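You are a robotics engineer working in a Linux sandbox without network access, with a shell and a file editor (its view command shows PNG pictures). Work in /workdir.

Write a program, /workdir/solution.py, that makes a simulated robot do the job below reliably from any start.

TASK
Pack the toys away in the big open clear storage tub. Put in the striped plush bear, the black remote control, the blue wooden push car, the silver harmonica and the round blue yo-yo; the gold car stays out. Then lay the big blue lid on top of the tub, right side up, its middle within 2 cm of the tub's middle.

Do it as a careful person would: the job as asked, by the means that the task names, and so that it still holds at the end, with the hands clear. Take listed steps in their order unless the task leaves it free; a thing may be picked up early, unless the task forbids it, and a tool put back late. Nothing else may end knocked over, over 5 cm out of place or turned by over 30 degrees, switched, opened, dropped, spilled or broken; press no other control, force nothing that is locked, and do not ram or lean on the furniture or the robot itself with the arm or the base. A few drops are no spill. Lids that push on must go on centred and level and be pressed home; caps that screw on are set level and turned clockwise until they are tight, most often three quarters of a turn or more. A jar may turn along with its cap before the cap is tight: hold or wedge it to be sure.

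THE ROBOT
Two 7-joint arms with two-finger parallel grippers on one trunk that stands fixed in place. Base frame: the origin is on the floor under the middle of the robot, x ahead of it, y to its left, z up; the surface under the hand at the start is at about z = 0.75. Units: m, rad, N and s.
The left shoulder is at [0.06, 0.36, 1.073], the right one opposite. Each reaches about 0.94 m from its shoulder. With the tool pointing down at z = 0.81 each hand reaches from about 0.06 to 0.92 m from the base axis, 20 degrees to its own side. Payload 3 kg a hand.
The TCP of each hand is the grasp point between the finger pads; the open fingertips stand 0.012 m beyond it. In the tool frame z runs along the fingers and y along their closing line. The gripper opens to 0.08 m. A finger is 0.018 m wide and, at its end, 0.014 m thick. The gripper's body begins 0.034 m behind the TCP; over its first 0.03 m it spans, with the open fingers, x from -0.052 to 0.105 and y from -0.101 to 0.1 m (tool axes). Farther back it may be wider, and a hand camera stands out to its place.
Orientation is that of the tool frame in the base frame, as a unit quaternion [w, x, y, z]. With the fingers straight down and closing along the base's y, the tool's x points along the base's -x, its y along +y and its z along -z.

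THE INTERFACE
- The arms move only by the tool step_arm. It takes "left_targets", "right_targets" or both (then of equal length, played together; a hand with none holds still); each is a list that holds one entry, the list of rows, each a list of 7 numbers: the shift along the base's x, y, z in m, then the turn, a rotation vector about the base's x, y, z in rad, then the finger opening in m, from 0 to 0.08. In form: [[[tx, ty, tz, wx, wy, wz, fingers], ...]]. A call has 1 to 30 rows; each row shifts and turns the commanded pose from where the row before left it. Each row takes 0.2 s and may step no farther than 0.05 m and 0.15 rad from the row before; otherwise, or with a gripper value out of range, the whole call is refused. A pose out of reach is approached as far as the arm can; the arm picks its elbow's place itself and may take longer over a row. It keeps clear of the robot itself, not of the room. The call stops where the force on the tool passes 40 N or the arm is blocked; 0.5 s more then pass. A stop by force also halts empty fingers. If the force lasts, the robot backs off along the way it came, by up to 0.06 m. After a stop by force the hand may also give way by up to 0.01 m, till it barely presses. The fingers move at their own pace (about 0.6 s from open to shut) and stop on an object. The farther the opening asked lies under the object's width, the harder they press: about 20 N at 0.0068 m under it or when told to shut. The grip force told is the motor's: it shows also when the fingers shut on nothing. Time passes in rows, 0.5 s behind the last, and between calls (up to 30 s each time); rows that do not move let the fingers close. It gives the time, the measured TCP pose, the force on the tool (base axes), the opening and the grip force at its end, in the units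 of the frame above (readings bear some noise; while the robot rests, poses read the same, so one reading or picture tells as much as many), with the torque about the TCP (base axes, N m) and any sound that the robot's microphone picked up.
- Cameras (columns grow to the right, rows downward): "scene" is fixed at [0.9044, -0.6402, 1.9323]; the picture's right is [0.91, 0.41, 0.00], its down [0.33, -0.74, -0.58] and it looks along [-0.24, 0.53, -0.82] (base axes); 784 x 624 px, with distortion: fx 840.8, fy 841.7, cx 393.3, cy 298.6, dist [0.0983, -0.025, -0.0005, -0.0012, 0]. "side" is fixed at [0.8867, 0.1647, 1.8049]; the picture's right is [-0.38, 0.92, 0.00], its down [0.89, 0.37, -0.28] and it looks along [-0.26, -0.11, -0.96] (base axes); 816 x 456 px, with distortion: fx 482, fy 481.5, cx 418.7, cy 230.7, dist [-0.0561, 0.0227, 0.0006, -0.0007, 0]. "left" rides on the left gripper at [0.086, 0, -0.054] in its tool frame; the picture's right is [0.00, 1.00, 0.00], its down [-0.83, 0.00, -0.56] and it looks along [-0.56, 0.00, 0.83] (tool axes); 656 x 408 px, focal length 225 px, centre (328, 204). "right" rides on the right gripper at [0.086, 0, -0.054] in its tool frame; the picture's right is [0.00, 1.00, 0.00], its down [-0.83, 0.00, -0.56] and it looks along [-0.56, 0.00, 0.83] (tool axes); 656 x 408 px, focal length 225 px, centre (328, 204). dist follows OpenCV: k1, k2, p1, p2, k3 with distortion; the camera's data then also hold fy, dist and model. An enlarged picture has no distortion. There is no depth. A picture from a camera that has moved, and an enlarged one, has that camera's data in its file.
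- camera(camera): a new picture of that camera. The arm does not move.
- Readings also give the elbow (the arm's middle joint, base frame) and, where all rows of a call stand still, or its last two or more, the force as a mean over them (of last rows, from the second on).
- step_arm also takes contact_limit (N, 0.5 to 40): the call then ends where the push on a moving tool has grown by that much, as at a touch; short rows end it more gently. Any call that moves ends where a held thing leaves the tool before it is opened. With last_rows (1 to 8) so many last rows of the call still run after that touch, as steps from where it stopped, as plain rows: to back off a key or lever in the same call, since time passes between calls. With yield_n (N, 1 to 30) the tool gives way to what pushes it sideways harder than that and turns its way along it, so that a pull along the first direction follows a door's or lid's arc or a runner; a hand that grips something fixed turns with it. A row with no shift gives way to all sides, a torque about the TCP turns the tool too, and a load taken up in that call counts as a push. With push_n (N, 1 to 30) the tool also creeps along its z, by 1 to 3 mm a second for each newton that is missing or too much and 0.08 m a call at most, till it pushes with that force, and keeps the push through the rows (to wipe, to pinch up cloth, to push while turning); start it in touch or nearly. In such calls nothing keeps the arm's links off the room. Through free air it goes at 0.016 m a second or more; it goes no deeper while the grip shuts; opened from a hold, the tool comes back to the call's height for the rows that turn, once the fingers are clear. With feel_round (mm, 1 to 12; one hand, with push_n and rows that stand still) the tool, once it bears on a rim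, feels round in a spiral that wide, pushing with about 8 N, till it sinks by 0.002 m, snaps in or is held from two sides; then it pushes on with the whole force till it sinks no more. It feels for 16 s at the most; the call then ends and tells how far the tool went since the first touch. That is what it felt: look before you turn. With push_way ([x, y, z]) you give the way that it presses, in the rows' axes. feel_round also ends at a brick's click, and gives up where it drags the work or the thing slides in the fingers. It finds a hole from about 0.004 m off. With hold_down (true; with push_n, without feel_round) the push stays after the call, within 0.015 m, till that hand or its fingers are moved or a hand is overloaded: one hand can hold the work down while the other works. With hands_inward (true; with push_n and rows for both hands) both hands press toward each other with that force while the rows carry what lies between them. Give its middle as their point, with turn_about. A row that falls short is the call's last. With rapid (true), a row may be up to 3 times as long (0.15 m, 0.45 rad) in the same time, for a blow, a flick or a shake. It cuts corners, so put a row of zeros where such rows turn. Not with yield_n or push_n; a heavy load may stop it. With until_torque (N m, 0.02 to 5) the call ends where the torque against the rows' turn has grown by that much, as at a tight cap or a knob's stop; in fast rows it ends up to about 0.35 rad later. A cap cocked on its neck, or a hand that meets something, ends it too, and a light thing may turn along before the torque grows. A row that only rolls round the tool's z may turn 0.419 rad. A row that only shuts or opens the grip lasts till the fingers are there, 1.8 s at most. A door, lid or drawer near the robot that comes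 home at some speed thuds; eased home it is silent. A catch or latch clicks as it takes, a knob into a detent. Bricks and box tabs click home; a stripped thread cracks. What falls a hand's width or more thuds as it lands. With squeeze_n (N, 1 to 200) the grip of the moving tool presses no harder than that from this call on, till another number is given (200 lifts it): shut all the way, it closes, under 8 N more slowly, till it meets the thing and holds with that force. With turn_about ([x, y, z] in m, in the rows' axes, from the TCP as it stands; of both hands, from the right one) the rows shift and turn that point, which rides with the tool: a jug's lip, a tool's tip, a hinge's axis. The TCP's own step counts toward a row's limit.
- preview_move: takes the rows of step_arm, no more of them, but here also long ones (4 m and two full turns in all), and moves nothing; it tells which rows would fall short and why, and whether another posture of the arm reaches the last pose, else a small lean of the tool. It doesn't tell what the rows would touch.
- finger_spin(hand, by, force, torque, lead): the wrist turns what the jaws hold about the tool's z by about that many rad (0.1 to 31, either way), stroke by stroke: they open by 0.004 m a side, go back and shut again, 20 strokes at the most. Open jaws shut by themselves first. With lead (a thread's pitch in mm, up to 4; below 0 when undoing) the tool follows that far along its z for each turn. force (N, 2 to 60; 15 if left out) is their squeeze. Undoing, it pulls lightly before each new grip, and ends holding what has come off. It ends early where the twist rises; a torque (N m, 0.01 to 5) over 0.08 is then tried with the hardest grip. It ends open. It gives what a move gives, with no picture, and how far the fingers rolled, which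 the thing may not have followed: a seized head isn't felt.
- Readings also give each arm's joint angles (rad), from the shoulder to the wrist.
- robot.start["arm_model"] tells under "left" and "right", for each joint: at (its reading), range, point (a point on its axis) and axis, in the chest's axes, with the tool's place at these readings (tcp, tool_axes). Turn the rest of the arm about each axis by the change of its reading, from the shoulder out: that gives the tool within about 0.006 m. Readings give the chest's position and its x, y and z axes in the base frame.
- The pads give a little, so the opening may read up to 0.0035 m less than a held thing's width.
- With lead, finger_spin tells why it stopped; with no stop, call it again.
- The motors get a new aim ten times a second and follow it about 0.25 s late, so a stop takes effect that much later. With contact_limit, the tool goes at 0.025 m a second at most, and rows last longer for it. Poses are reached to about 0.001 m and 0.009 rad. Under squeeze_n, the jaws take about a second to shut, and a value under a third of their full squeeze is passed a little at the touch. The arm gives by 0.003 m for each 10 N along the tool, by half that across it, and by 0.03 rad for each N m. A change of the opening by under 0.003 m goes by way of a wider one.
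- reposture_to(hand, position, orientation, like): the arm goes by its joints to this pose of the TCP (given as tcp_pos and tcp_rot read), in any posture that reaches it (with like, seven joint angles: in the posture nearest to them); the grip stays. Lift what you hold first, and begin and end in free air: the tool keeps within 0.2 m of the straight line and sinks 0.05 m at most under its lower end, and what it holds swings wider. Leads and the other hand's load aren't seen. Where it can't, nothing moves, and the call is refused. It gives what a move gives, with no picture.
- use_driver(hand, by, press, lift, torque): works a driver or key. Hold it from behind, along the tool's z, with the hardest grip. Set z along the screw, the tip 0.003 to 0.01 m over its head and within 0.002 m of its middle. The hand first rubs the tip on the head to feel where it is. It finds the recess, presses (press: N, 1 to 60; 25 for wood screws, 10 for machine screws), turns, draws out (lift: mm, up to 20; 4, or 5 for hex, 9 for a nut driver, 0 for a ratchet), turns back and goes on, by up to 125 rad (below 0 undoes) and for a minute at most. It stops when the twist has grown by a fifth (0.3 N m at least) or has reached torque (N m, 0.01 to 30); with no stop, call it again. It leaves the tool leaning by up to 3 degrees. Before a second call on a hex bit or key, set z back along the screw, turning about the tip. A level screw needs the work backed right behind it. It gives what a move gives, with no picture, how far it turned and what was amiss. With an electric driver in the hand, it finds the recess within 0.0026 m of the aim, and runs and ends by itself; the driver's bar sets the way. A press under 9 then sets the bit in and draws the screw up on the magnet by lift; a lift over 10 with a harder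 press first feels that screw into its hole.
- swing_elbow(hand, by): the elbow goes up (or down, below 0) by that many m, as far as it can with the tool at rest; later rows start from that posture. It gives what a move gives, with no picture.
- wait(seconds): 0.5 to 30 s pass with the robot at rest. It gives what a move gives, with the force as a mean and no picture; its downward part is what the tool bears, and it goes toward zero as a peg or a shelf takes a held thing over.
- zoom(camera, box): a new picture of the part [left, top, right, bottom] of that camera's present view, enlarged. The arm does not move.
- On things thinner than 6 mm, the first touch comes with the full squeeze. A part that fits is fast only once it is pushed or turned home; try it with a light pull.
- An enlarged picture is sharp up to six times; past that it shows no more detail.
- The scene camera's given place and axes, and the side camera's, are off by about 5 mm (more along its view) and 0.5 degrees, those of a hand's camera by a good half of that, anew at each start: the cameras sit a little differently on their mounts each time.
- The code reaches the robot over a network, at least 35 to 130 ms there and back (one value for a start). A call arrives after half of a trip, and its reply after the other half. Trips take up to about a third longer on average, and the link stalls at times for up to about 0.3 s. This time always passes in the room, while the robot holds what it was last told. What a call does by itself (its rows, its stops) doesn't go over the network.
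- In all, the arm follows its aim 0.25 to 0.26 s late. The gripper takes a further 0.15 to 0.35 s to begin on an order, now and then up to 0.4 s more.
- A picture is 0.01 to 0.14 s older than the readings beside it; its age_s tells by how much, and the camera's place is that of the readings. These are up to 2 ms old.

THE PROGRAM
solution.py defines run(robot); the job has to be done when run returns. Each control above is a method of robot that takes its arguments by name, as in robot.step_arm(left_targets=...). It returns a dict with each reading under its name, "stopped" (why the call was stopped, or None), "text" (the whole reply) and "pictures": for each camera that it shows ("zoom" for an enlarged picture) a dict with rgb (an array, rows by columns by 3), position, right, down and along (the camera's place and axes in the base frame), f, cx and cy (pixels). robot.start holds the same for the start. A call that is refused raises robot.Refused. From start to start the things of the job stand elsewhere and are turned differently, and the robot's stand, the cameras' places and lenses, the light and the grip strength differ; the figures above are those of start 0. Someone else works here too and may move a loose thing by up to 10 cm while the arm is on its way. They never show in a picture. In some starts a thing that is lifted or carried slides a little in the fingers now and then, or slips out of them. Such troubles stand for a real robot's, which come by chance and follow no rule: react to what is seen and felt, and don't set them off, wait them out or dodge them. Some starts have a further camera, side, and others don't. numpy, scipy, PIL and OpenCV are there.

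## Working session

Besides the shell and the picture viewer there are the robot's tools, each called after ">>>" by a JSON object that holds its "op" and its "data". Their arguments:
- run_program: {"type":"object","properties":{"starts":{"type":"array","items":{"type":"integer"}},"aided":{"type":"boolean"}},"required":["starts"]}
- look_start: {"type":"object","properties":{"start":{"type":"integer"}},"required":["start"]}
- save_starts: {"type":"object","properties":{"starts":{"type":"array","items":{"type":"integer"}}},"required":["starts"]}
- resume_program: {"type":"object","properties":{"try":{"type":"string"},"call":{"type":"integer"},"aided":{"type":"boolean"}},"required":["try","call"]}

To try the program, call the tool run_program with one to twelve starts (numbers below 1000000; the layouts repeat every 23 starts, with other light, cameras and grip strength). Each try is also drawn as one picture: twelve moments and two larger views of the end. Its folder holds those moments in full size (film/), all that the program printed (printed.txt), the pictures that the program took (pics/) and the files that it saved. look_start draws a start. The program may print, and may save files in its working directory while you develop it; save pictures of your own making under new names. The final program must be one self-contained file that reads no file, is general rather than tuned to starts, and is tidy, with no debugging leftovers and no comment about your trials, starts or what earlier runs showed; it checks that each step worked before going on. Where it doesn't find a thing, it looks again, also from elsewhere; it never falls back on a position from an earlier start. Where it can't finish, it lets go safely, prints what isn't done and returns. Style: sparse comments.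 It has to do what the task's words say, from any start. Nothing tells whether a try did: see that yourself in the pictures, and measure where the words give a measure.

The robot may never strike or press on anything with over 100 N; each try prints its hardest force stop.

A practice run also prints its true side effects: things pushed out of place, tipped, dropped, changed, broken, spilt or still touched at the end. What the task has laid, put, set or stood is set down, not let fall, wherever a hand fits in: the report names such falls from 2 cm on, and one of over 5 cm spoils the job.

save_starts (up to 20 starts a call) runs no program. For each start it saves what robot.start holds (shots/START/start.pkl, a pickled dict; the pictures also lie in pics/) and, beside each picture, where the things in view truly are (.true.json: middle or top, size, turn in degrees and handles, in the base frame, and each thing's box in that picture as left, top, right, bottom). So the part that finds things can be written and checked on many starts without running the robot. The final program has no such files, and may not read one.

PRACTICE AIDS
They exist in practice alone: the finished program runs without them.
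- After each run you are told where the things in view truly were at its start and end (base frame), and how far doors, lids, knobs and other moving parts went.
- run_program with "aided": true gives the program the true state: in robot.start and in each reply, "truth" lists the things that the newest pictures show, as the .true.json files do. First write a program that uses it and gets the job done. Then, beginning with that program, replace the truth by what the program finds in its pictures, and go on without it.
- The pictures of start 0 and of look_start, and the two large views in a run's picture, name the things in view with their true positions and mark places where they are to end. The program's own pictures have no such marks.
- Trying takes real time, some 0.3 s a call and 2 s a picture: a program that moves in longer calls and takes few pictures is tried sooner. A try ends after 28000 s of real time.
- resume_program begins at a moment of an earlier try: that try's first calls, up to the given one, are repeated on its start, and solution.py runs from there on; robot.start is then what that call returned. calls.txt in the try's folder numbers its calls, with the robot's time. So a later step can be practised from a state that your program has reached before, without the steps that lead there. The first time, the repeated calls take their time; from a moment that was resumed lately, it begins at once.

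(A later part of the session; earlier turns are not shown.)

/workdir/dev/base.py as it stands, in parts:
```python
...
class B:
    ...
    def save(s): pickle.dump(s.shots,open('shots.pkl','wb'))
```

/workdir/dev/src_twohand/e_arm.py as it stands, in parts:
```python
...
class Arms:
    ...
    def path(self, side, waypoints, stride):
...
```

>>> {"op": "run_program", "data": {"starts": [346,347,348,349,350,351,352,353,354,355,356,357]}}

```text
start 346: the program ran to its end; ended at 729 s after 356 calls; force stops 0; side effects: none; picture: runs/057_start346/film.png
truly, at the start (base frame, m): striped plush bear middle [0.607, -0.129, 0.78]; clear storage tub middle [0.524, 0.132, 0.804], turned -168.0 degrees; blue wooden push car middle [0.939, 0.319, 0.785], turned -37.0 degrees; black remote control middle [0.816, -0.159, 0.765], turned -94.0 degrees; yo-yo middle [0.902, 0.171, 0.768], turned -148.0 degrees; harmonica middle [0.723, 0.02, 0.76], turned 86.0 degrees; blue tub lid middle [0.378, -0.19, 0.757], turned -90.0 degrees; battery middle [0.61, 0.385, 0.761], turned 3.0 degrees; battery middle [0.61, 0.42, 0.761], turned 0.0 degrees; white battery tray middle [0.61, 0.42, 0.757], turned -90.0 degrees; battery middle [0.61, 0.455, 0.761], turned -3.0 degrees; kitchen scale tare button middle [0.779, 0.42, 0.769], slid to -0.0 (shut 0.0, open 0.002); sponge middle [0.6, 0.595, 0.766]; rear push car wheels middle [0.909, 0.342, 0.766], turned to 0.0 degrees (shut 0.0, open 360.0); plastic cup middle [0.725, 0.62, 0.8], turned -90.0 degrees; kitchen scale middle [0.865, 0.475, 0.759], turned -90.0 degrees
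truly, at the end (base frame, m): striped plush bear middle [0.461, 0.127, 0.784]; clear storage tub middle [0.528, 0.133, 0.804], turned -170.0 degrees; blue wooden push car middle [0.581, 0.151, 0.789], turned 100.0 degrees; black remote control middle [0.523, 0.162, 0.769], turned -77.0 degrees; yo-yo middle [0.535, 0.075, 0.772], turned 143.0 degrees; harmonica middle [0.66, 0.079, 0.76], turned 88.0 degrees; blue tub lid middle [0.378, -0.19, 0.757], turned -90.0 degrees; sponge middle [0.6, 0.595, 0.766]; plastic cup middle [0.725, 0.62, 0.8], turned -90.0 degrees; battery middle [0.61, 0.455, 0.761], turned -3.0 degrees; battery middle [0.61, 0.42, 0.761], turned 0.0 degrees; white battery tray middle [0.61, 0.42, 0.757], turned -90.0 degrees; small steel screwdriver middle [0.698, -0.535, 0.754], turned -149.0 degrees; rear axle middle [0.671, -0.432, 0.765], turned to -0.0 degrees (shut 0.0, open 360.0); right car door middle [0.729, -0.465, 0.779], turned to 0.0 degrees (shut 0.0, open 60.0); battery middle [0.61, 0.385, 0.761], turned 3.0 degrees
truly, parts that move: kitchen scale tare button slides from 0 (shut) to 2 (open) mm: -0 at the start, -0 to -0 on the way, -0 at the end; rear push car wheels turns from 0 (shut) to 360 (open) degrees: 0 at the start, -25.4 to 0 on the way, -21 at the end; rear axle turns from 0 (shut) to 360 (open) degrees: -0 at the start, -0 to -0 on the way, -0 at the end; left car door turns from 0 (shut) to 60 (open) degrees: 0 at the start, 0 to 0 on the way, 0 at the end; left front wheel turns from 0 (shut) to 360 (open) degrees: 0 at the start, 0 to 0 on the way, 0 at the end; black reverse key slides from 0 (shut) to 2 (open) mm: -0 at the start, -0 to -0 on the way, -0 at the end; right car door turns from 0 (shut) to 60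 (open) degrees: 0 at the start, 0 to 0 on the way, 0 at the end; orange forward key slides from 0 (shut) to 2 (open) mm: -0 at the start, -0 to -0 on the way, -0 at the end
Stopped, because the fingers do not get round the harmonica. Not in place: harmonica, lid

start 347: the program ran to its end; ended at 456 s after 196 calls; force stops 0; side effects: none; picture: runs/057_start347/film.png
truly, at the start (base frame, m): striped plush bear middle [0.601, -0.147, 0.78]; clear storage tub middle [0.49, 0.112, 0.804], turned -90.0 degrees; blue wooden push car middle [0.583, 0.287, 0.785], turned 173.0 degrees; black remote control middle [0.696, -0.261, 0.765], turned 154.0 degrees; yo-yo middle [0.67, 0.163, 0.768], turned -131.0 degrees; harmonica middle [0.679, 0.059, 0.76], turned -82.0 degrees; blue tub lid middle [0.37, -0.208, 0.757], turned -90.0 degrees; rear push car wheels middle [0.621, 0.282, 0.766], turned to 0.0 degrees (shut 0.0, open 360.0); front push car wheels middle [0.545, 0.292, 0.766], turned to 0.0 degrees (shut 0.0, open 360.0); battery middle [0.56, 0.435, 0.761], turned 3.0 degrees; battery middle [0.56, 0.47, 0.761], turned 0.0 degrees; white battery tray middle [0.56, 0.47, 0.757], turned -90.0 degrees; kitchen scale tare button middle [0.729, 0.47, 0.769], slid to -0.0 (shut 0.0, open 0.002); battery middle [0.56, 0.505, 0.761], turned -3.0 degrees; black reverse key middle [0.704, -0.249, 0.766], slid to -0.0 (shut 0.0, open 0.002)
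truly, at the end (base frame, m): striped plush bear middle [0.491, 0.181, 0.785]; clear storage tub middle [0.49, 0.113, 0.804], turned -90.0 degrees; blue wooden push car middle [0.486, 0.054, 0.789], turned 180.0 degrees; black remote control middle [0.454, 0.107, 0.769], turned 1.0 degrees; yo-yo middle [0.561, 0.123, 0.772], turned 63.0 degrees; harmonica middle [0.455, 0.108, 0.795], turned -1.0 degrees; blue tub lid middle [0.49, 0.113, 0.857], turned -90.0 degrees; sponge middle [0.55, 0.645, 0.766]; plastic cup middle [0.675, 0.67, 0.8], turned -90.0 degrees; battery middle [0.56, 0.505, 0.761], turned -3.0 degrees; battery middle [0.56, 0.47, 0.761], turned 0.0 degrees; white battery tray middle [0.56, 0.47, 0.757], turned -90.0 degrees; battery middle [0.56, 0.435, 0.761], turned 3.0 degrees; rear axle middle [0.663, -0.45, 0.765], turned to -0.0 degrees (shut 0.0, open 360.0); small steel screwdriver middle [0.69, -0.553, 0.754], turned -149.0 degrees; right car door middle [0.721, -0.483, 0.779], turned to 0.0 degrees (shut 0.0, open 60.0)
truly, parts that move: rear push car wheels turns from 0 (shut) to 360 (open) degrees: 0 at the start, -7.3 to 4.5 on the way, -7.3 at the end; front push car wheels turns from 0 (shut) to 360 (open) degrees: 0 at the start, -9.1 to 1.2 on the way, -9.1 at the end; kitchen scale tare button slides from 0 (shut) to 2 (open) mm: -0 at the start, -0 to -0 on the way, -0 at the end; black reverse key slides from 0 (shut) to 2 (open) mm: -0 at the start, -0 to -0 on the way, -0 at the end; orange forward key slides from 0 (shut) to 2 (open) mm: -0 at the start, -0 to -0 on the way, -0 at the end; rear axle turns from 0 (shut) to 360 (open) degrees: -0 at the start, -0 to -0 on the way, -0 at the end; left car door turns from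 0 (shut) to 60 (open) degrees: 0 at the start, 0 to 0 on the way, 0 at the end; clear pencil case lid turns from 0 (shut) to 110 (open) degrees: 134.7 at the start, 134.7 to 134.7 on the way, 134.7 at the end

start 348: the program ran to its end; ended at 523 s after 220 calls; force stops 1, the hardest at 40 N; side effects: none; picture: runs/057_start348/film.png
truly, at the start (base frame, m): striped plush bear middle [0.715, -0.239, 0.78]; clear storage tub middle [0.567, 0.218, 0.804], turned -142.0 degrees; blue wooden push car middle [0.864, 0.319, 0.785], turned -51.0 degrees; black remote control middle [0.725, -0.071, 0.765], turned 92.0 degrees; yo-yo middle [0.88, 0.033, 0.768], turned 162.0 degrees; harmonica middle [0.837, -0.095, 0.76], turned -87.0 degrees; blue tub lid middle [0.42, -0.184, 0.757], turned -90.0 degrees; orange forward key middle [0.742, -0.104, 0.767], slid to -0.0 (shut 0.0, open 0.002); battery middle [0.61, 0.435, 0.761], turned 3.0 degrees; black reverse key middle [0.739, -0.073, 0.766], slid to -0.0 (shut 0.0, open 0.002); battery middle [0.61, 0.47, 0.761], turned 0.0 degrees; white battery tray middle [0.61, 0.47, 0.757], turned -90.0 degrees; left car door middle [0.77, -0.391, 0.779], turned to 0.0 degrees (shut 0.0, open 60.0); battery middle [0.61, 0.505, 0.761], turned -3.0 degrees; rear axle middle [0.713, -0.425, 0.765], turned to -0.0 degrees (shut 0.0, open 360.0); gold toy car middle [0.765, -0.424, 0.781], turned -89.0 degrees
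truly, at the end (base frame, m): striped plush bear middle [0.608, 0.163, 0.785]; clear storage tub middle [0.567, 0.217, 0.804], turned -142.0 degrees; blue wooden push car middle [0.539, 0.269, 0.789], turned 37.0 degrees; black remote control middle [0.592, 0.237, 0.769], turned -144.0 degrees; yo-yo middle [0.519, 0.163, 0.772], turned -160.0 degrees; harmonica middle [0.593, 0.242, 0.795], turned -142.0 degrees; blue tub lid middle [0.567, 0.217, 0.857], turned -52.0 degrees; sponge middle [0.6, 0.645, 0.766]; battery middle [0.61, 0.505, 0.761], turned -3.0 degrees; plastic cup middle [0.725, 0.67, 0.8], turned -90.0 degrees; battery middle [0.61, 0.47, 0.761], turned 0.0 degrees; white battery tray middle [0.61, 0.47, 0.757], turned -90.0 degrees; battery middle [0.61, 0.435, 0.761], turned 3.0 degrees; rear axle middle [0.713, -0.425, 0.765], turned to -0.0 degrees (shut 0.0, open 360.0); surface spray bottle trigger middle [0.894, 0.67, 0.93], turned to -0.0 degrees (shut 0.0, open 20.0); small steel screwdriver middle [0.741, -0.529, 0.754], turned -149.0 degrees
truly, parts that move: orange forward key slides from 0 (shut) to 2 (open) mm: -0 at the start, -0 to -0 on the way, -0 at the end; black reverse key slides from 0 (shut) to 2 (open) mm: -0 at the start, -0 to -0 on the way, -0 at the end; left car door turns from 0 (shut) to 60 (open) degrees: 0 at the start, 0 to 0 on the way, 0 at the end; rear axle turns from 0 (shut) to 360 (open) degrees: -0 at the start, -0 to -0 on the way, -0 at the end; right car door turns from 0 (shut) to 60 (open) degrees: 0 at the start, 0 to 0 on the way, 0 at the end; rear push car wheels turns from 0 (shut) to 360 (open) degrees: 0 at the start, -5.8 to 0 on the way, -2.3 at the end; front push car wheels turns from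 0 (shut) to 360 (open) degrees: 0 at the start, -2.9 to 1 on the way, 0 at the end; left front wheel turns from 0 (shut) to 360 (open) degrees: 0 at the start, 0 to 0 on the way, 0 at the end

start 349: the program ran to its end; ended at 497 s after 207 calls; force stops 0; side effects: none; picture: runs/057_start349/film.png
truly, at the start (base frame, m): striped plush bear middle [0.641, -0.208, 0.78]; clear storage tub middle [0.473, 0.134, 0.804], turned 76.0 degrees; blue wooden push car middle [0.737, 0.199, 0.785], turned 168.0 degrees; black remote control middle [0.858, -0.032, 0.765], turned -159.0 degrees; yo-yo middle [0.713, 0.036, 0.768], turned 165.0 degrees; harmonica middle [0.854, 0.082, 0.76], turned 149.0 degrees; blue tub lid middle [0.404, -0.19, 0.757], turned -90.0 degrees; battery middle [0.56, 0.385, 0.761], turned 3.0 degrees; battery middle [0.56, 0.42, 0.761], turned 0.0 degrees; white battery tray middle [0.56, 0.42, 0.757], turned -90.0 degrees; battery middle [0.56, 0.455, 0.761], turned -3.0 degrees; front push car wheels middle [0.7, 0.207, 0.766], turned to 0.0 degrees (shut 0.0, open 360.0); left car door middle [0.754, -0.398, 0.779], turned to 0.0 degrees (shut 0.0, open 60.0)
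truly, at the end (base frame, m): striped plush bear middle [0.406, 0.152, 0.785]; clear storage tub middle [0.472, 0.134, 0.804], turned 76.0 degrees; blue wooden push car middle [0.526, 0.132, 0.789], turned 75.0 degrees; black remote control middle [0.488, 0.166, 0.769], turned -104.0 degrees; yo-yo middle [0.45, 0.072, 0.772], turned -130.0 degrees; harmonica middle [0.486, 0.173, 0.795], turned -105.0 degrees; blue tub lid middle [0.473, 0.134, 0.857], turned -105.0 degrees; sponge middle [0.55, 0.595, 0.766]; plastic cup middle [0.675, 0.62, 0.8], turned -90.0 degrees; battery middle [0.56, 0.455, 0.761], turned -3.0 degrees; surface spray bottle trigger middle [0.844, 0.62, 0.93], turned to -0.0 degrees (shut 0.0, open 20.0); battery middle [0.56, 0.42, 0.761], turned 0.0 degrees; white battery tray middle [0.56, 0.42, 0.757], turned -90.0 degrees; battery middle [0.56, 0.385, 0.761], turned 3.0 degrees; rear axle middle [0.697, -0.432, 0.765], turned to -0.0 degrees (shut 0.0, open 360.0); small steel screwdriver middle [0.724, -0.535, 0.754], turned -149.0 degrees
truly, parts that move: front push car wheels turns from 0 (shut) to 360 (open) degrees: 0 at the start, -3.5 to 0 on the way, -2.8 at the end; left car door turns from 0 (shut) to 60 (open) degrees: 0 at the start, 0 to 0 on the way, 0 at the end; rear axle turns from 0 (shut) to 360 (open) degrees: -0 at the start, -0 to -0 on the way, -0 at the end; rear push car wheels turns from 0 (shut) to 360 (open) degrees: 0 at the start, -5.5 to 0 on the way, -5.5 at the end; kitchen scale tare button slides from 0 (shut) to 2 (open) mm: -0 at the start, -0 to -0 on the way, -0 at the end; clear pencil case lid turns from 0 (shut) to 110 (open) degrees: 134.7 at the start, 134.7 to 134.7 on the way, 134.7 at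 the end; left front wheel turns from 0 (shut) to 360 (open) degrees: 0 at the start, 0 to 0 on the way, 0 at the end; black reverse key slides from 0 (shut) to 2 (open) mm: -0 at the start, -0 to -0 on the way, -0 at the end

start 350: the program ran to its end; ended at 389 s after 172 calls; force stops 0; side effects: none; picture: runs/057_start350/film.png
truly, at the start (base frame, m): striped plush bear middle [0.647, -0.083, 0.78]; clear storage tub middle [0.513, 0.163, 0.804], turned -4.0 degrees; blue wooden push car middle [0.777, 0.265, 0.785], turned -119.0 degrees; black remote control middle [0.643, -0.251, 0.765], turned -85.0 degrees; yo-yo middle [0.774, 0.149, 0.768], turned 30.0 degrees; harmonica middle [0.83, 0.037, 0.76], turned -58.0 degrees; blue tub lid middle [0.414, -0.19, 0.757], turned -90.0 degrees; orange forward key middle [0.625, -0.22, 0.767], slid to -0.0 (shut 0.0, open 0.002)
truly, at the end (base frame, m): striped plush bear middle [0.517, 0.228, 0.785]; clear storage tub middle [0.513, 0.16, 0.804], turned -3.0 degrees; blue wooden push car middle [0.523, 0.102, 0.789], turned 179.0 degrees; black remote control middle [0.54, 0.155, 0.769], turned 177.0 degrees; yo-yo middle [0.446, 0.165, 0.772], turned 3.0 degrees; harmonica middle [0.55, 0.161, 0.795], turned -3.0 degrees; blue tub lid middle [0.513, 0.16, 0.857], turned -93.0 degrees; sponge middle [0.55, 0.595, 0.766]; plastic cup middle [0.675, 0.62, 0.8], turned -90.0 degrees; battery middle [0.56, 0.455, 0.761], turned -3.0 degrees; surface spray bottle trigger middle [0.844, 0.62, 0.93], turned to -0.0 degrees (shut 0.0, open 20.0); battery middle [0.56, 0.42, 0.761], turned 0.0 degrees; white battery tray middle [0.56, 0.42, 0.757], turned -90.0 degrees; battery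 middle [0.56, 0.385, 0.761], turned 3.0 degrees; rear axle middle [0.708, -0.432, 0.765], turned to -0.0 degrees (shut 0.0, open 360.0); small steel screwdriver middle [0.735, -0.535, 0.754], turned -149.0 degrees
truly, parts that move: orange forward key slides from 0 (shut) to 2 (open) mm: -0 at the start, -0 to -0 on the way, -0 at the end; front push car wheels turns from 0 (shut) to 360 (open) degrees: 0 at the start, 0 to 38.5 on the way, 38.5 at the end; rear axle turns from 0 (shut) to 360 (open) degrees: -0 at the start, -0 to -0 on the way, -0 at the end; kitchen scale tare button slides from 0 (shut) to 2 (open) mm: -0 at the start, -0 to -0 on the way, -0 at the end; left car door turns from 0 (shut) to 60 (open) degrees: 0 at the start, 0 to 0 on the way, 0 at the end; black reverse key slides from 0 (shut) to 2 (open) mm: -0 at the start, -0 to -0 on the way, -0 at the end; rear push car wheels turns from 0 (shut) to 360 (open) degrees: 0 at the start, 0 to 10.8 on the way, 10.8 at the end; clear pencil case lid turns from 0 (shut) to 110 (open) degrees: 134.7 at the start, 134.7 to 134.7 on the way, 134.7 at the end

start 351: the program ran to its end; ended at 824 s after 354 calls; force stops 0; side effects: clear case lid was changed; remote was dropped, not set down; black remote control was let fall 8 cm into its place; picture: runs/057_start351/film.png
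truly, at the start (base frame, m): striped plush bear middle [0.601, -0.128, 0.78]; clear storage tub middle [0.47, 0.224, 0.804], turned -83.0 degrees; blue wooden push car middle [0.718, 0.311, 0.785], turned 81.0 degrees; black remote control middle [0.74, -0.226, 0.765], turned 79.0 degrees; yo-yo middle [0.867, 0.026, 0.768], turned -90.0 degrees; harmonica middle [0.713, 0.006, 0.76], turned 92.0 degrees; blue tub lid middle [0.337, -0.14, 0.757], turned -90.0 degrees; rear push car wheels middle [0.712, 0.273, 0.766], turned to 0.0 degrees (shut 0.0, open 360.0); battery middle [0.56, 0.435, 0.761], turned 3.0 degrees; left car door middle [0.687, -0.347, 0.779], turned to 0.0 degrees (shut 0.0, open 60.0); front push car wheels middle [0.724, 0.349, 0.766], turned to 0.0 degrees (shut 0.0, open 360.0); black reverse key middle [0.754, -0.231, 0.766], slid to -0.0 (shut 0.0, open 0.002); rear axle middle [0.63, -0.382, 0.765], turned to -0.0 degrees (shut 0.0, open 360.0); orange forward key middle [0.75, -0.261, 0.767], slid to -0.0 (shut 0.0, open 0.002); battery middle [0.56, 0.47, 0.761], turned 0.0 degrees; gold toy car middle [0.682, -0.381, 0.781], turned -89.0 degrees
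truly, at the end (base frame, m): striped plush bear middle [0.417, 0.222, 0.784]; clear storage tub middle [0.475, 0.224, 0.804], turned -83.0 degrees; blue wooden push car middle [0.523, 0.238, 0.789], turned 96.0 degrees; black remote control middle [0.825, -0.101, 0.779], turned 24.0 degrees; yo-yo middle [0.485, 0.155, 0.772], turned -172.0 degrees; harmonica middle [0.457, 0.252, 0.768], turned 112.0 degrees; blue tub lid middle [0.337, -0.14, 0.757], turned -90.0 degrees; sponge middle [0.55, 0.645, 0.766]; plastic cup middle [0.675, 0.67, 0.8], turned -90.0 degrees; battery middle [0.56, 0.505, 0.761], turned -3.0 degrees; battery middle [0.56, 0.47, 0.761], turned 0.0 degrees; white battery tray middle [0.56, 0.47, 0.757], turned -90.0 degrees; battery middle [0.56, 0.435, 0.761], turned 3.0 degrees; surface spray bottle trigger middle [0.844, 0.67, 0.93], turned to -0.0 degrees (shut 0.0, open 20.0); small steel screwdriver middle [0.657, -0.485, 0.754], turned -149.0 degrees; right car door middle [0.688, -0.414, 0.779], turned to 0.0 degrees (shut 0.0, open 60.0)
truly, parts that move: rear push car wheels turns from 0 (shut) to 360 (open) degrees: 0 at the start, -11.3 to 0 on the way, -10.3 at the end; left car door turns from 0 (shut) to 60 (open) degrees: 0 at the start, 0 to 0 on the way, 0 at the end; front push car wheels turns from 0 (shut) to 360 (open) degrees: 0 at the start, -12.3 to 0 on the way, -11.4 at the end; black reverse key slides from 0 (shut) to 2 (open) mm: -0 at the start, -0 to -0 on the way, -0 at the end; rear axle turns from 0 (shut) to 360 (open) degrees: -0 at the start, -0 to -0 on the way, -0 at the end; orange forward key slides from 0 (shut) to 2 (open) mm: -0 at the start, -0 to -0 on the way, -0 at the end; right car door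 turns from 0 (shut) to 60 (open) degrees: 0 at the start, 0 to 0 on the way, 0 at the end; left front wheel turns from 0 (shut) to 360 (open) degrees: 0 at the start, 0 to 0 on the way, 0 at the end
Stopped, because the fingers do not get round the remote control. Not in place: remote control, lid

start 352: the program ran to its end; ended at 422 s after 180 calls; force stops 0; side effects: none; picture: runs/057_start352/film.png
truly, at the start (base frame, m): striped plush bear middle [0.641, -0.214, 0.78]; clear storage tub middle [0.57, 0.151, 0.804], turned 86.0 degrees; blue wooden push car middle [0.742, 0.348, 0.785], turned -33.0 degrees; black remote control middle [0.771, -0.181, 0.765], turned -108.0 degrees; yo-yo middle [0.884, 0.127, 0.768], turned 110.0 degrees; harmonica middle [0.884, 0.028, 0.76], turned 141.0 degrees; blue tub lid middle [0.401, -0.14, 0.757], turned -90.0 degrees; battery middle [0.56, 0.435, 0.761], turned 3.0 degrees; rear push car wheels middle [0.71, 0.369, 0.766], turned to 0.0 degrees (shut 0.0, open 360.0); battery middle [0.56, 0.47, 0.761], turned 0.0 degrees; white battery tray middle [0.56, 0.47, 0.757], turned -90.0 degrees; battery middle [0.56, 0.505, 0.761], turned -3.0 degrees; front push car wheels middle [0.774, 0.327, 0.766], turned to 0.0 degrees (shut 0.0, open 360.0); rear axle middle [0.694, -0.382, 0.765], turned to -0.0 degrees (shut 0.0, open 360.0); kitchen scale tare button middle [0.729, 0.47, 0.769], slid to -0.0 (shut 0.0, open 0.002); left car door middle [0.751, -0.348, 0.779], turned to 0.0 degrees (shut 0.0, open 60.0)
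truly, at the end (base frame, m): striped plush bear middle [0.575, 0.219, 0.785]; clear storage tub middle [0.57, 0.151, 0.804], turned 86.0 degrees; blue wooden push car middle [0.576, 0.096, 0.789], turned -3.0 degrees; black remote control middle [0.594, 0.144, 0.769], turned 176.0 degrees; yo-yo middle [0.504, 0.164, 0.772], turned -73.0 degrees; harmonica middle [0.61, 0.144, 0.795], turned -5.0 degrees; blue tub lid middle [0.57, 0.151, 0.857], turned -93.0 degrees; sponge middle [0.55, 0.645, 0.766]; plastic cup middle [0.675, 0.67, 0.8], turned -90.0 degrees; battery middle [0.56, 0.505, 0.761], turned -3.0 degrees; battery middle [0.56, 0.47, 0.761], turned 0.0 degrees; white battery tray middle [0.56, 0.47, 0.757], turned -90.0 degrees; battery middle [0.56, 0.435, 0.761], turned 3.0 degrees; surface spray bottle trigger middle [0.844, 0.67, 0.93], turned to -0.0 degrees (shut 0.0, open 20.0); kitchen scale tare button middle [0.729, 0.47, 0.769], slid to -0.0 (shut 0.0, open 0.002); small steel screwdriver middle [0.721, -0.485, 0.754], turned -149.0 degrees
truly, parts that move: rear push car wheels turns from 0 (shut) to 360 (open) degrees: 0 at the start, -8.8 to 3.8 on the way, -8.8 at the end; front push car wheels turns from 0 (shut) to 360 (open) degrees: 0 at the start, 0 to 4 on the way, -0 at the end; rear axle turns from 0 (shut) to 360 (open) degrees: -0 at the start, -0 to -0 on the way, -0 at the end; kitchen scale tare button slides from 0 (shut) to 2 (open) mm: -0 at the start, -0 to -0 on the way, -0 at the end; left car door turns from 0 (shut) to 60 (open) degrees: 0 at the start, 0 to 0 on the way, 0 at the end; black reverse key slides from 0 (shut) to 2 (open) mm: -0 at the start, -0 to -0 on the way, -0 at the end; right car door turns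 from 0 (shut) to 60 (open) degrees: 0 at the start, 0 to 0 on the way, 0 at the end; orange forward key slides from 0 (shut) to 2 (open) mm: -0 at the start, -0 to -0 on the way, -0 at the end

start 353: the program ran to its end; ended at 434 s after 187 calls; force stops 0; side effects: none; picture: runs/057_start353/film.png
truly, at the start (base frame, m): striped plush bear middle [0.591, -0.215, 0.78]; clear storage tub middle [0.49, 0.226, 0.804], turned -90.0 degrees; blue wooden push car middle [0.847, 0.36, 0.785], turned -32.0 degrees; black remote control middle [0.758, -0.196, 0.765], turned 4.0 degrees; yo-yo middle [0.862, 0.082, 0.768], turned 140.0 degrees; harmonica middle [0.678, 0.052, 0.76], turned 108.0 degrees; blue tub lid middle [0.37, -0.094, 0.757], turned -90.0 degrees; battery middle [0.56, 0.435, 0.761], turned 3.0 degrees; battery middle [0.56, 0.47, 0.761], turned 0.0 degrees; white battery tray middle [0.56, 0.47, 0.757], turned -90.0 degrees; battery middle [0.56, 0.505, 0.761], turned -3.0 degrees; kitchen scale tare button middle [0.729, 0.47, 0.769], slid to -0.0 (shut 0.0, open 0.002); rear push car wheels middle [0.815, 0.38, 0.766], turned to 0.0 degrees (shut 0.0, open 360.0); orange forward key middle [0.726, -0.214, 0.767], slid to -0.0 (shut 0.0, open 0.002); left car door middle [0.72, -0.302, 0.779], turned to 0.0 degrees (shut 0.0, open 60.0); rear axle middle [0.663, -0.336, 0.765], turned to -0.0 degrees (shut 0.0, open 360.0)
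truly, at the end (base frame, m): striped plush bear middle [0.495, 0.159, 0.786]; clear storage tub middle [0.492, 0.226, 0.804], turned -90.0 degrees; blue wooden push car middle [0.481, 0.282, 0.789], turned -177.0 degrees; black remote control middle [0.46, 0.229, 0.769], turned -1.0 degrees; yo-yo middle [0.546, 0.214, 0.772], turned 125.0 degrees; harmonica middle [0.45, 0.232, 0.795], turned 0.0 degrees; blue tub lid middle [0.492, 0.226, 0.857], turned -90.0 degrees; sponge middle [0.55, 0.645, 0.766]; plastic cup middle [0.675, 0.67, 0.8], turned -90.0 degrees; battery middle [0.56, 0.505, 0.761], turned -3.0 degrees; battery middle [0.56, 0.47, 0.761], turned 0.0 degrees; white battery tray middle [0.56, 0.47, 0.757], turned -90.0 degrees; battery middle [0.56, 0.435, 0.761], turned 3.0 degrees; surface spray bottle trigger middle [0.844, 0.67, 0.93], turned to -0.0 degrees (shut 0.0, open 20.0); kitchen scale tare button middle [0.729, 0.47, 0.769], slid to -0.0 (shut 0.0, open 0.002); small steel screwdriver middle [0.691, -0.44, 0.754], turned -149.0 degrees
truly, parts that move: kitchen scale tare button slides from 0 (shut) to 2 (open) mm: -0 at the start, -0 to -0 on the way, -0 at the end; rear push car wheels turns from 0 (shut) to 360 (open) degrees: 0 at the start, -11.1 to 0 on the way, -6.3 at the end; orange forward key slides from 0 (shut) to 2 (open) mm: -0 at the start, -0 to -0 on the way, -0 at the end; left car door turns from 0 (shut) to 60 (open) degrees: 0 at the start, 0 to 0 on the way, 0 at the end; rear axle turns from 0 (shut) to 360 (open) degrees: -0 at the start, -0 to -0 on the way, -0 at the end; black reverse key slides from 0 (shut) to 2 (open) mm: -0 at the start, -0 to -0 on the way, -0 at the end; right car door turns from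 0 (shut) to 60 (open) degrees: 0 at the start, 0 to 0 on the way, 0 at the end; left front wheel turns from 0 (shut) to 360 (open) degrees: 0 at the start, 0 to 0 on the way, 0 at the end

start 354: the program ran to its end; ended at 396 s after 177 calls; force stops 0; side effects: none; picture: runs/057_start354/film.png
truly, at the start (base frame, m): striped plush bear middle [0.675, -0.039, 0.78]; clear storage tub middle [0.453, 0.13, 0.804], turned -90.0 degrees; blue wooden push car middle [0.676, 0.138, 0.785], turned 18.0 degrees; black remote control middle [0.651, -0.29, 0.765], turned -177.0 degrees; yo-yo middle [0.791, 0.268, 0.768], turned -146.0 degrees; harmonica middle [0.835, 0.084, 0.76], turned -133.0 degrees; blue tub lid middle [0.333, -0.19, 0.757], turned -90.0 degrees; battery middle [0.56, 0.385, 0.761], turned 3.0 degrees; battery middle [0.56, 0.42, 0.761], turned 0.0 degrees; white battery tray middle [0.56, 0.42, 0.757], turned -90.0 degrees; battery middle [0.56, 0.455, 0.761], turned -3.0 degrees; kitchen scale tare button middle [0.729, 0.42, 0.769], slid to -0.0 (shut 0.0, open 0.002); rear push car wheels middle [0.64, 0.126, 0.766], turned to -0.0 degrees (shut 0.0, open 360.0); front push car wheels middle [0.712, 0.15, 0.766], turned to -0.0 degrees (shut 0.0, open 360.0); black reverse key middle [0.652, -0.275, 0.766], slid to -0.0 (shut 0.0, open 0.002); orange forward key middle [0.683, -0.272, 0.767], slid to -0.0 (shut 0.0, open 0.002)
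truly, at the end (base frame, m): striped plush bear middle [0.401, 0.133, 0.784]; clear storage tub middle [0.457, 0.129, 0.804], turned -91.0 degrees; blue wooden push car middle [0.516, 0.13, 0.789], turned 89.0 degrees; black remote control middle [0.467, 0.101, 0.769], turned 93.0 degrees; yo-yo middle [0.447, 0.198, 0.772], turned 134.0 degrees; harmonica middle [0.463, 0.088, 0.795], turned 89.0 degrees; blue tub lid middle [0.457, 0.129, 0.857], turned -91.0 degrees; sponge middle [0.55, 0.595, 0.766]; plastic cup middle [0.675, 0.62, 0.8], turned -90.0 degrees; battery middle [0.56, 0.455, 0.761], turned -3.0 degrees; surface spray bottle trigger middle [0.844, 0.62, 0.93], turned to -0.0 degrees (shut 0.0, open 20.0); small steel screwdriver middle [0.654, -0.535, 0.754], turned -149.0 degrees; right car door middle [0.685, -0.465, 0.779], turned to 0.0 degrees (shut 0.0, open 60.0); battery middle [0.56, 0.42, 0.761], turned 0.0 degrees; rear axle middle [0.627, -0.432, 0.765], turned to -0.0 degrees (shut 0.0, open 360.0); white battery tray middle [0.56, 0.42, 0.757], turned -90.0 degrees
truly, parts that move: kitchen scale tare button slides from 0 (shut) to 2 (open) mm: -0 at the start, -0 to -0 on the way, -0 at the end; rear push car wheels turns from 0 (shut) to 360 (open) degrees: -0 at the start, -9.7 to 9 on the way, -6.2 at the end; front push car wheels turns from 0 (shut) to 360 (open) degrees: -0 at the start, -0.4 to 4.3 on the way, 4.3 at the end; black reverse key slides from 0 (shut) to 2 (open) mm: -0 at the start, -0 to -0 on the way, -0 at the end; orange forward key slides from 0 (shut) to 2 (open) mm: -0 at the start, -0 to -0 on the way, -0 at the end; rear axle turns from 0 (shut) to 360 (open) degrees: -0 at the start, -0 to -0 on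 the way, -0 at the end; left car door turns from 0 (shut) to 60 (open) degrees: 0 at the start, 0 to 0 on the way, 0 at the end; left front wheel turns from 0 (shut) to 360 (open) degrees: 0 at the start, 0 to 0 on the way, 0 at the end

start 355: the program ran to its end; ended at 564 s after 249 calls; force stops 0; side effects: none; picture: runs/057_start355/film.png
truly, at the start (base frame, m): striped plush bear middle [0.593, -0.158, 0.78]; clear storage tub middle [0.525, 0.224, 0.804], turned 124.0 degrees; blue wooden push car middle [0.932, 0.156, 0.785], turned 108.0 degrees; black remote control middle [0.805, -0.13, 0.765], turned -145.0 degrees; yo-yo middle [0.791, 0.248, 0.768], turned 71.0 degrees; harmonica middle [0.832, 0.085, 0.76], turned 45.0 degrees; blue tub lid middle [0.383, -0.14, 0.757], turned -90.0 degrees; battery middle [0.61, 0.435, 0.761], turned 3.0 degrees; battery middle [0.61, 0.47, 0.761], turned 0.0 degrees; left car door middle [0.733, -0.348, 0.779], turned to 0.0 degrees (shut 0.0, open 60.0); white battery tray middle [0.61, 0.47, 0.757], turned -90.0 degrees; battery middle [0.61, 0.505, 0.761], turned -3.0 degrees; rear axle middle [0.676, -0.382, 0.765], turned to -0.0 degrees (shut 0.0, open 360.0); gold toy car middle [0.728, -0.381, 0.781], turned -89.0 degrees; black reverse key middle [0.799, -0.117, 0.766], slid to -0.0 (shut 0.0, open 0.002); left front wheel middle [0.78, -0.344, 0.765], turned to 0.0 degrees (shut 0.0, open 360.0)
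truly, at the end (base frame, m): striped plush bear middle [0.567, 0.173, 0.786]; clear storage tub middle [0.523, 0.224, 0.804], turned 124.0 degrees; blue wooden push car middle [0.484, 0.264, 0.789], turned 37.0 degrees; black remote control middle [0.493, 0.21, 0.769], turned 34.0 degrees; yo-yo middle [0.581, 0.262, 0.772], turned 77.0 degrees; harmonica middle [0.497, 0.206, 0.795], turned -148.0 degrees; blue tub lid middle [0.523, 0.224, 0.857], turned -52.0 degrees; sponge middle [0.6, 0.645, 0.766]; battery middle [0.61, 0.505, 0.761], turned -3.0 degrees; battery middle [0.61, 0.47, 0.761], turned 0.0 degrees; plastic cup middle [0.725, 0.67, 0.8], turned -90.0 degrees; white battery tray middle [0.61, 0.47, 0.757], turned -90.0 degrees; battery middle [0.61, 0.435, 0.761], turned 3.0 degrees; small steel screwdriver middle [0.703, -0.485, 0.754], turned -149.0 degrees; right car door middle [0.734, -0.415, 0.779], turned to 0.0 degrees (shut 0.0, open 60.0); rear axle middle [0.676, -0.382, 0.765], turned to -0.0 degrees (shut 0.0, open 360.0)
truly, parts that move: left car door turns from 0 (shut) to 60 (open) degrees: 0 at the start, 0 to 0 on the way, 0 at the end; rear axle turns from 0 (shut) to 360 (open) degrees: -0 at the start, -0 to -0 on the way, -0 at the end; black reverse key slides from 0 (shut) to 2 (open) mm: -0 at the start, -0 to -0 on the way, -0 at the end; left front wheel turns from 0 (shut) to 360 (open) degrees: 0 at the start, 0 to 0 on the way, 0 at the end; right car door turns from 0 (shut) to 60 (open) degrees: 0 at the start, 0 to 0 on the way, 0 at the end; kitchen scale tare button slides from 0 (shut) to 2 (open) mm: -0 at the start, -0 to -0 on the way, -0 at the end; orange forward key slides from 0 (shut) to 2 (open) mm: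 -0 at the start, -0 to -0 on the way, -0 at the end; front push car wheels turns from 0 (shut) to 360 (open) degrees: 0 at the start, -4.7 to 205.3 on the way, 205.3 at the end

start 356: the program ran to its end; ended at 484 s after 202 calls; force stops 0; side effects: none; picture: runs/057_start356/film.png
truly, at the start (base frame, m): striped plush bear middle [0.609, -0.372, 0.78]; clear storage tub middle [0.486, 0.017, 0.804], turned 16.0 degrees; blue wooden push car middle [0.621, 0.271, 0.785], turned -50.0 degrees; black remote control middle [0.737, -0.196, 0.765], turned 44.0 degrees; yo-yo middle [0.779, 0.081, 0.768], turned 19.0 degrees; harmonica middle [0.859, 0.01, 0.76], turned -6.0 degrees; blue tub lid middle [0.37, -0.275, 0.757], turned -90.0 degrees; front push car wheels middle [0.646, 0.242, 0.766], turned to -0.0 degrees (shut 0.0, open 360.0); rear push car wheels middle [0.596, 0.3, 0.766], turned to -0.0 degrees (shut 0.0, open 360.0); left car door middle [0.72, -0.481, 0.779], turned to 0.0 degrees (shut 0.0, open 60.0); rear axle middle [0.663, -0.516, 0.765], turned to -0.0 degrees (shut 0.0, open 360.0); gold toy car middle [0.715, -0.515, 0.781], turned -89.0 degrees; battery middle [0.56, 0.385, 0.761], turned 3.0 degrees; left front wheel middle [0.767, -0.478, 0.765], turned to 0.0 degrees (shut 0.0, open 360.0); kitchen scale tare button middle [0.729, 0.42, 0.769], slid to -0.0 (shut 0.0, open 0.002); battery middle [0.56, 0.42, 0.761], turned 0.0 degrees
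truly, at the end (base frame, m): striped plush bear middle [0.468, 0.082, 0.785]; clear storage tub middle [0.485, 0.016, 0.804], turned 16.0 degrees; blue wooden push car middle [0.49, -0.045, 0.789], turned 11.0 degrees; black remote control middle [0.459, 0.007, 0.769], turned 15.0 degrees; yo-yo middle [0.542, 0.042, 0.772], turned 21.0 degrees; harmonica middle [0.457, 0.007, 0.795], turned -164.0 degrees; blue tub lid middle [0.485, 0.016, 0.857], turned -73.0 degrees; plastic cup middle [0.675, 0.62, 0.8], turned -90.0 degrees; battery middle [0.56, 0.455, 0.761], turned -3.0 degrees; surface spray bottle trigger middle [0.844, 0.62, 0.93], turned to -0.0 degrees (shut 0.0, open 20.0); rear axle middle [0.663, -0.516, 0.765], turned to -0.0 degrees (shut 0.0, open 360.0); right car door middle [0.721, -0.548, 0.779], turned to 0.0 degrees (shut 0.0, open 60.0); battery middle [0.56, 0.42, 0.761], turned 0.0 degrees; gold toy car middle [0.715, -0.515, 0.781], turned -89.0 degrees; white battery tray middle [0.56, 0.42, 0.757], turned -90.0 degrees; small steel screwdriver middle [0.691, -0.62, 0.754], turned -149.0 degrees
truly, parts that move: front push car wheels turns from 0 (shut) to 360 (open) degrees: -0 at the start, -0 to 83.7 on the way, 78.8 at the end; rear push car wheels turns from 0 (shut) to 360 (open) degrees: -0 at the start, -7.7 to 0.2 on the way, -5.6 at the end; left car door turns from 0 (shut) to 60 (open) degrees: 0 at the start, 0 to 0 on the way, 0 at the end; rear axle turns from 0 (shut) to 360 (open) degrees: -0 at the start, -0 to -0 on the way, -0 at the end; left front wheel turns from 0 (shut) to 360 (open) degrees: 0 at the start, 0 to 0 on the way, 0 at the end; kitchen scale tare button slides from 0 (shut) to 2 (open) mm: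 -0 at the start, -0 to -0 on the way, -0 at the end; orange forward key slides from 0 (shut) to 2 (open) mm: -0 at the start, -0 to -0 on the way, -0 at the end; clear pencil case lid turns from 0 (shut) to 110 (open) degrees: 134.7 at the start, 134.7 to 134.7 on the way, 134.7 at the end

start 357: the program ran to its end; ended at 475 s after 205 calls; force stops 0; side effects: none; picture: runs/057_start357/film.png
truly, at the start (base frame, m): striped plush bear middle [0.666, -0.042, 0.78]; clear storage tub middle [0.565, 0.298, 0.804], turned -88.0 degrees; blue wooden push car middle [0.823, 0.409, 0.785], turned 92.0 degrees; black remote control middle [0.823, -0.047, 0.765], turned -55.0 degrees; yo-yo middle [0.803, 0.07, 0.768], turned 51.0 degrees; harmonica middle [0.731, 0.117, 0.76], turned -88.0 degrees; blue tub lid middle [0.42, -0.037, 0.757], turned -90.0 degrees; battery middle [0.61, 0.485, 0.761], turned 3.0 degrees; battery middle [0.61, 0.52, 0.761], turned 0.0 degrees; white battery tray middle [0.61, 0.52, 0.757], turned -90.0 degrees; battery middle [0.61, 0.555, 0.761], turned -3.0 degrees; left car door middle [0.77, -0.245, 0.779], turned to 0.0 degrees (shut 0.0, open 60.0); rear axle middle [0.713, -0.279, 0.765], turned to -0.0 degrees (shut 0.0, open 360.0); gold toy car middle [0.765, -0.278, 0.781], turned -89.0 degrees; rear push car wheels middle [0.824, 0.371, 0.766], turned to 0.0 degrees (shut 0.0, open 360.0); right car door middle [0.771, -0.312, 0.779], turned to 0.0 degrees (shut 0.0, open 60.0)
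truly, at the end (base frame, m): striped plush bear middle [0.566, 0.237, 0.785]; clear storage tub middle [0.563, 0.302, 0.804], turned -88.0 degrees; blue wooden push car middle [0.552, 0.361, 0.789], turned -175.0 degrees; black remote control middle [0.532, 0.31, 0.769], turned -1.0 degrees; yo-yo middle [0.621, 0.297, 0.772], turned 58.0 degrees; harmonica middle [0.531, 0.307, 0.795], turned -178.0 degrees; blue tub lid middle [0.563, 0.302, 0.857], turned -87.0 degrees; battery middle [0.61, 0.555, 0.761], turned -3.0 degrees; sponge middle [0.6, 0.695, 0.766]; battery middle [0.61, 0.52, 0.761], turned 0.0 degrees; white battery tray middle [0.61, 0.52, 0.757], turned -90.0 degrees; battery middle [0.61, 0.485, 0.761], turned 3.0 degrees; plastic cup middle [0.725, 0.72, 0.8], turned -90.0 degrees; front push car wheels middle [0.514, 0.358, 0.77], turned to -40.9 degrees (shut 0.0, open 360.0); rear push car wheels middle [0.59, 0.365, 0.77], turned to -79.9 degrees (shut 0.0, open 360.0); kitchen scale tare button middle [0.779, 0.52, 0.769], slid to -0.0 (shut 0.0, open 0.002)
truly, parts that move: left car door turns from 0 (shut) to 60 (open) degrees: 0 at the start, 0 to 0 on the way, 0 at the end; rear axle turns from 0 (shut) to 360 (open) degrees: -0 at the start, -0 to -0 on the way, -0 at the end; rear push car wheels turns from 0 (shut) to 360 (open) degrees: 0 at the start, -83.4 to 0 on the way, -79.9 at the end; right car door turns from 0 (shut) to 60 (open) degrees: 0 at the start, 0 to 0 on the way, 0 at the end; left front wheel turns from 0 (shut) to 360 (open) degrees: 0 at the start, 0 to 0 on the way, 0 at the end; right front wheel turns from 0 (shut) to 360 (open) degrees: 0 at the start, 0 to 0 on the way, 0 at the end; black reverse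 key slides from 0 (shut) to 2 (open) mm: -0 at the start, -0 to -0 on the way, -0 at the end; orange forward key slides from 0 (shut) to 2 (open) mm: -0 at the start, -0 to -0 on the way, -0 at the end
```

```bash
cd /workdir; cat > dev/sheet.py <<'E'
import sys,glob,os
from PIL import Image, ImageDraw
run,a,b=sys.argv[1],int(sys.argv[2]),int(sys.argv[3])
cols=int(sys.argv[4]) if len(sys.argv)>4 else 5
fs=[f for f in sorted(glob.glob(f'/workdir/runs/{run}/pics/*.png')) if a<=int(os.path.basename(f)[:3])<=b]
w=min(656,1600//cols); h=int(w*408/656)
S=Image.new('RGB',(cols*w,(len(fs)+cols-1)//cols*h))
for i,f in enumerate(fs):
    im=Image.open(f).convert('RGB').resize((w,h)); ImageDraw.Draw(im).text((4,4),os.path.basename(f),fill=(255,255,0)); S.paste(im,((i%cols)*w,(i//cols)*h))
S.save('/tmp/sheet.png'); print(len(fs))
E
ls runs/057_start346/pics | grep png | sed 's/.png//' | tr '\n' ' '; echo; ls runs/057_start351/pics | grep png | sed 's/.png//'| tr '\n' ' '; python3 dev/sheet.py 057_start351 68 200
```

```text
000_left 000_right 000_scene 000_side 002_left 003_right 006_left 007_right 009_left 010_right 013_left 014_right 018_left 020_left 025_right 027_right 031_left 034_left 041_right 045_right 050_right 064_left 067_left 074_right 077_right 081_right 095_left 097_left 099_left 103_left 107_left 118_left 120_left 122_left 124_left 127_left 130_left 135_left 147_left 149_left 155_right 158_right 165_right 170_left 175_left 177_left 179_left 181_left 190_left 192_left 194_left 196_left 201_right 213_left 215_left 217_left 219_left 222_left 230_left 232_left 234_left 236_left 239_left 247_left 249_left 251_left 253_left 256_left 266_left 268_left 270_left 272_left 275_left 278_left 282_left 287_left 298_left 302_left 307_right 318_left 321_left 323_left 325_left 329_right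 339_left 341_left 343_left 345_left 347_left 358_left 360_left 362_left 364_left 366_left 376_left 378_left 381_left 383_left 385_left 393_left 395_left 397_left 399_left 
000_left 000_right 000_scene 000_side 002_left 003_right 006_left 007_right 009_left 010_right 013_left 014_right 018_left 020_left 025_right 027_right 031_left 034_left 037_left 041_left 045_left 053_left 063_left 066_left 072_right 076_right 081_right 093_right 096_right 100_left 102_left 107_right 112_left 114_left 118_right 127_right 129_right 133_left 135_left 140_right 145_left 147_left 150_right 159_right 161_right 165_left 167_left 172_right 176_left 179_left 182_left 185_left 197_left 200_left 204_left 206_left 208_left 212_left 215_left 224_left 226_left 229_right 233_right 242_left 244_left 247_left 249_left 251_left 254_left 257_left 265_left 269_left 272_left 275_left 279_left 289_left 291_left 293_left 295_left 297_left 301_left 304_left 315_left 317_left 320_right 328_right 330_right 336_left 340_left 343_right 346_left 349_left 353_right 362_right 365_right 368_left 370_left 375_right 378_left 381_left 385_right 394_right 396_right 400_left 402_left 30
```

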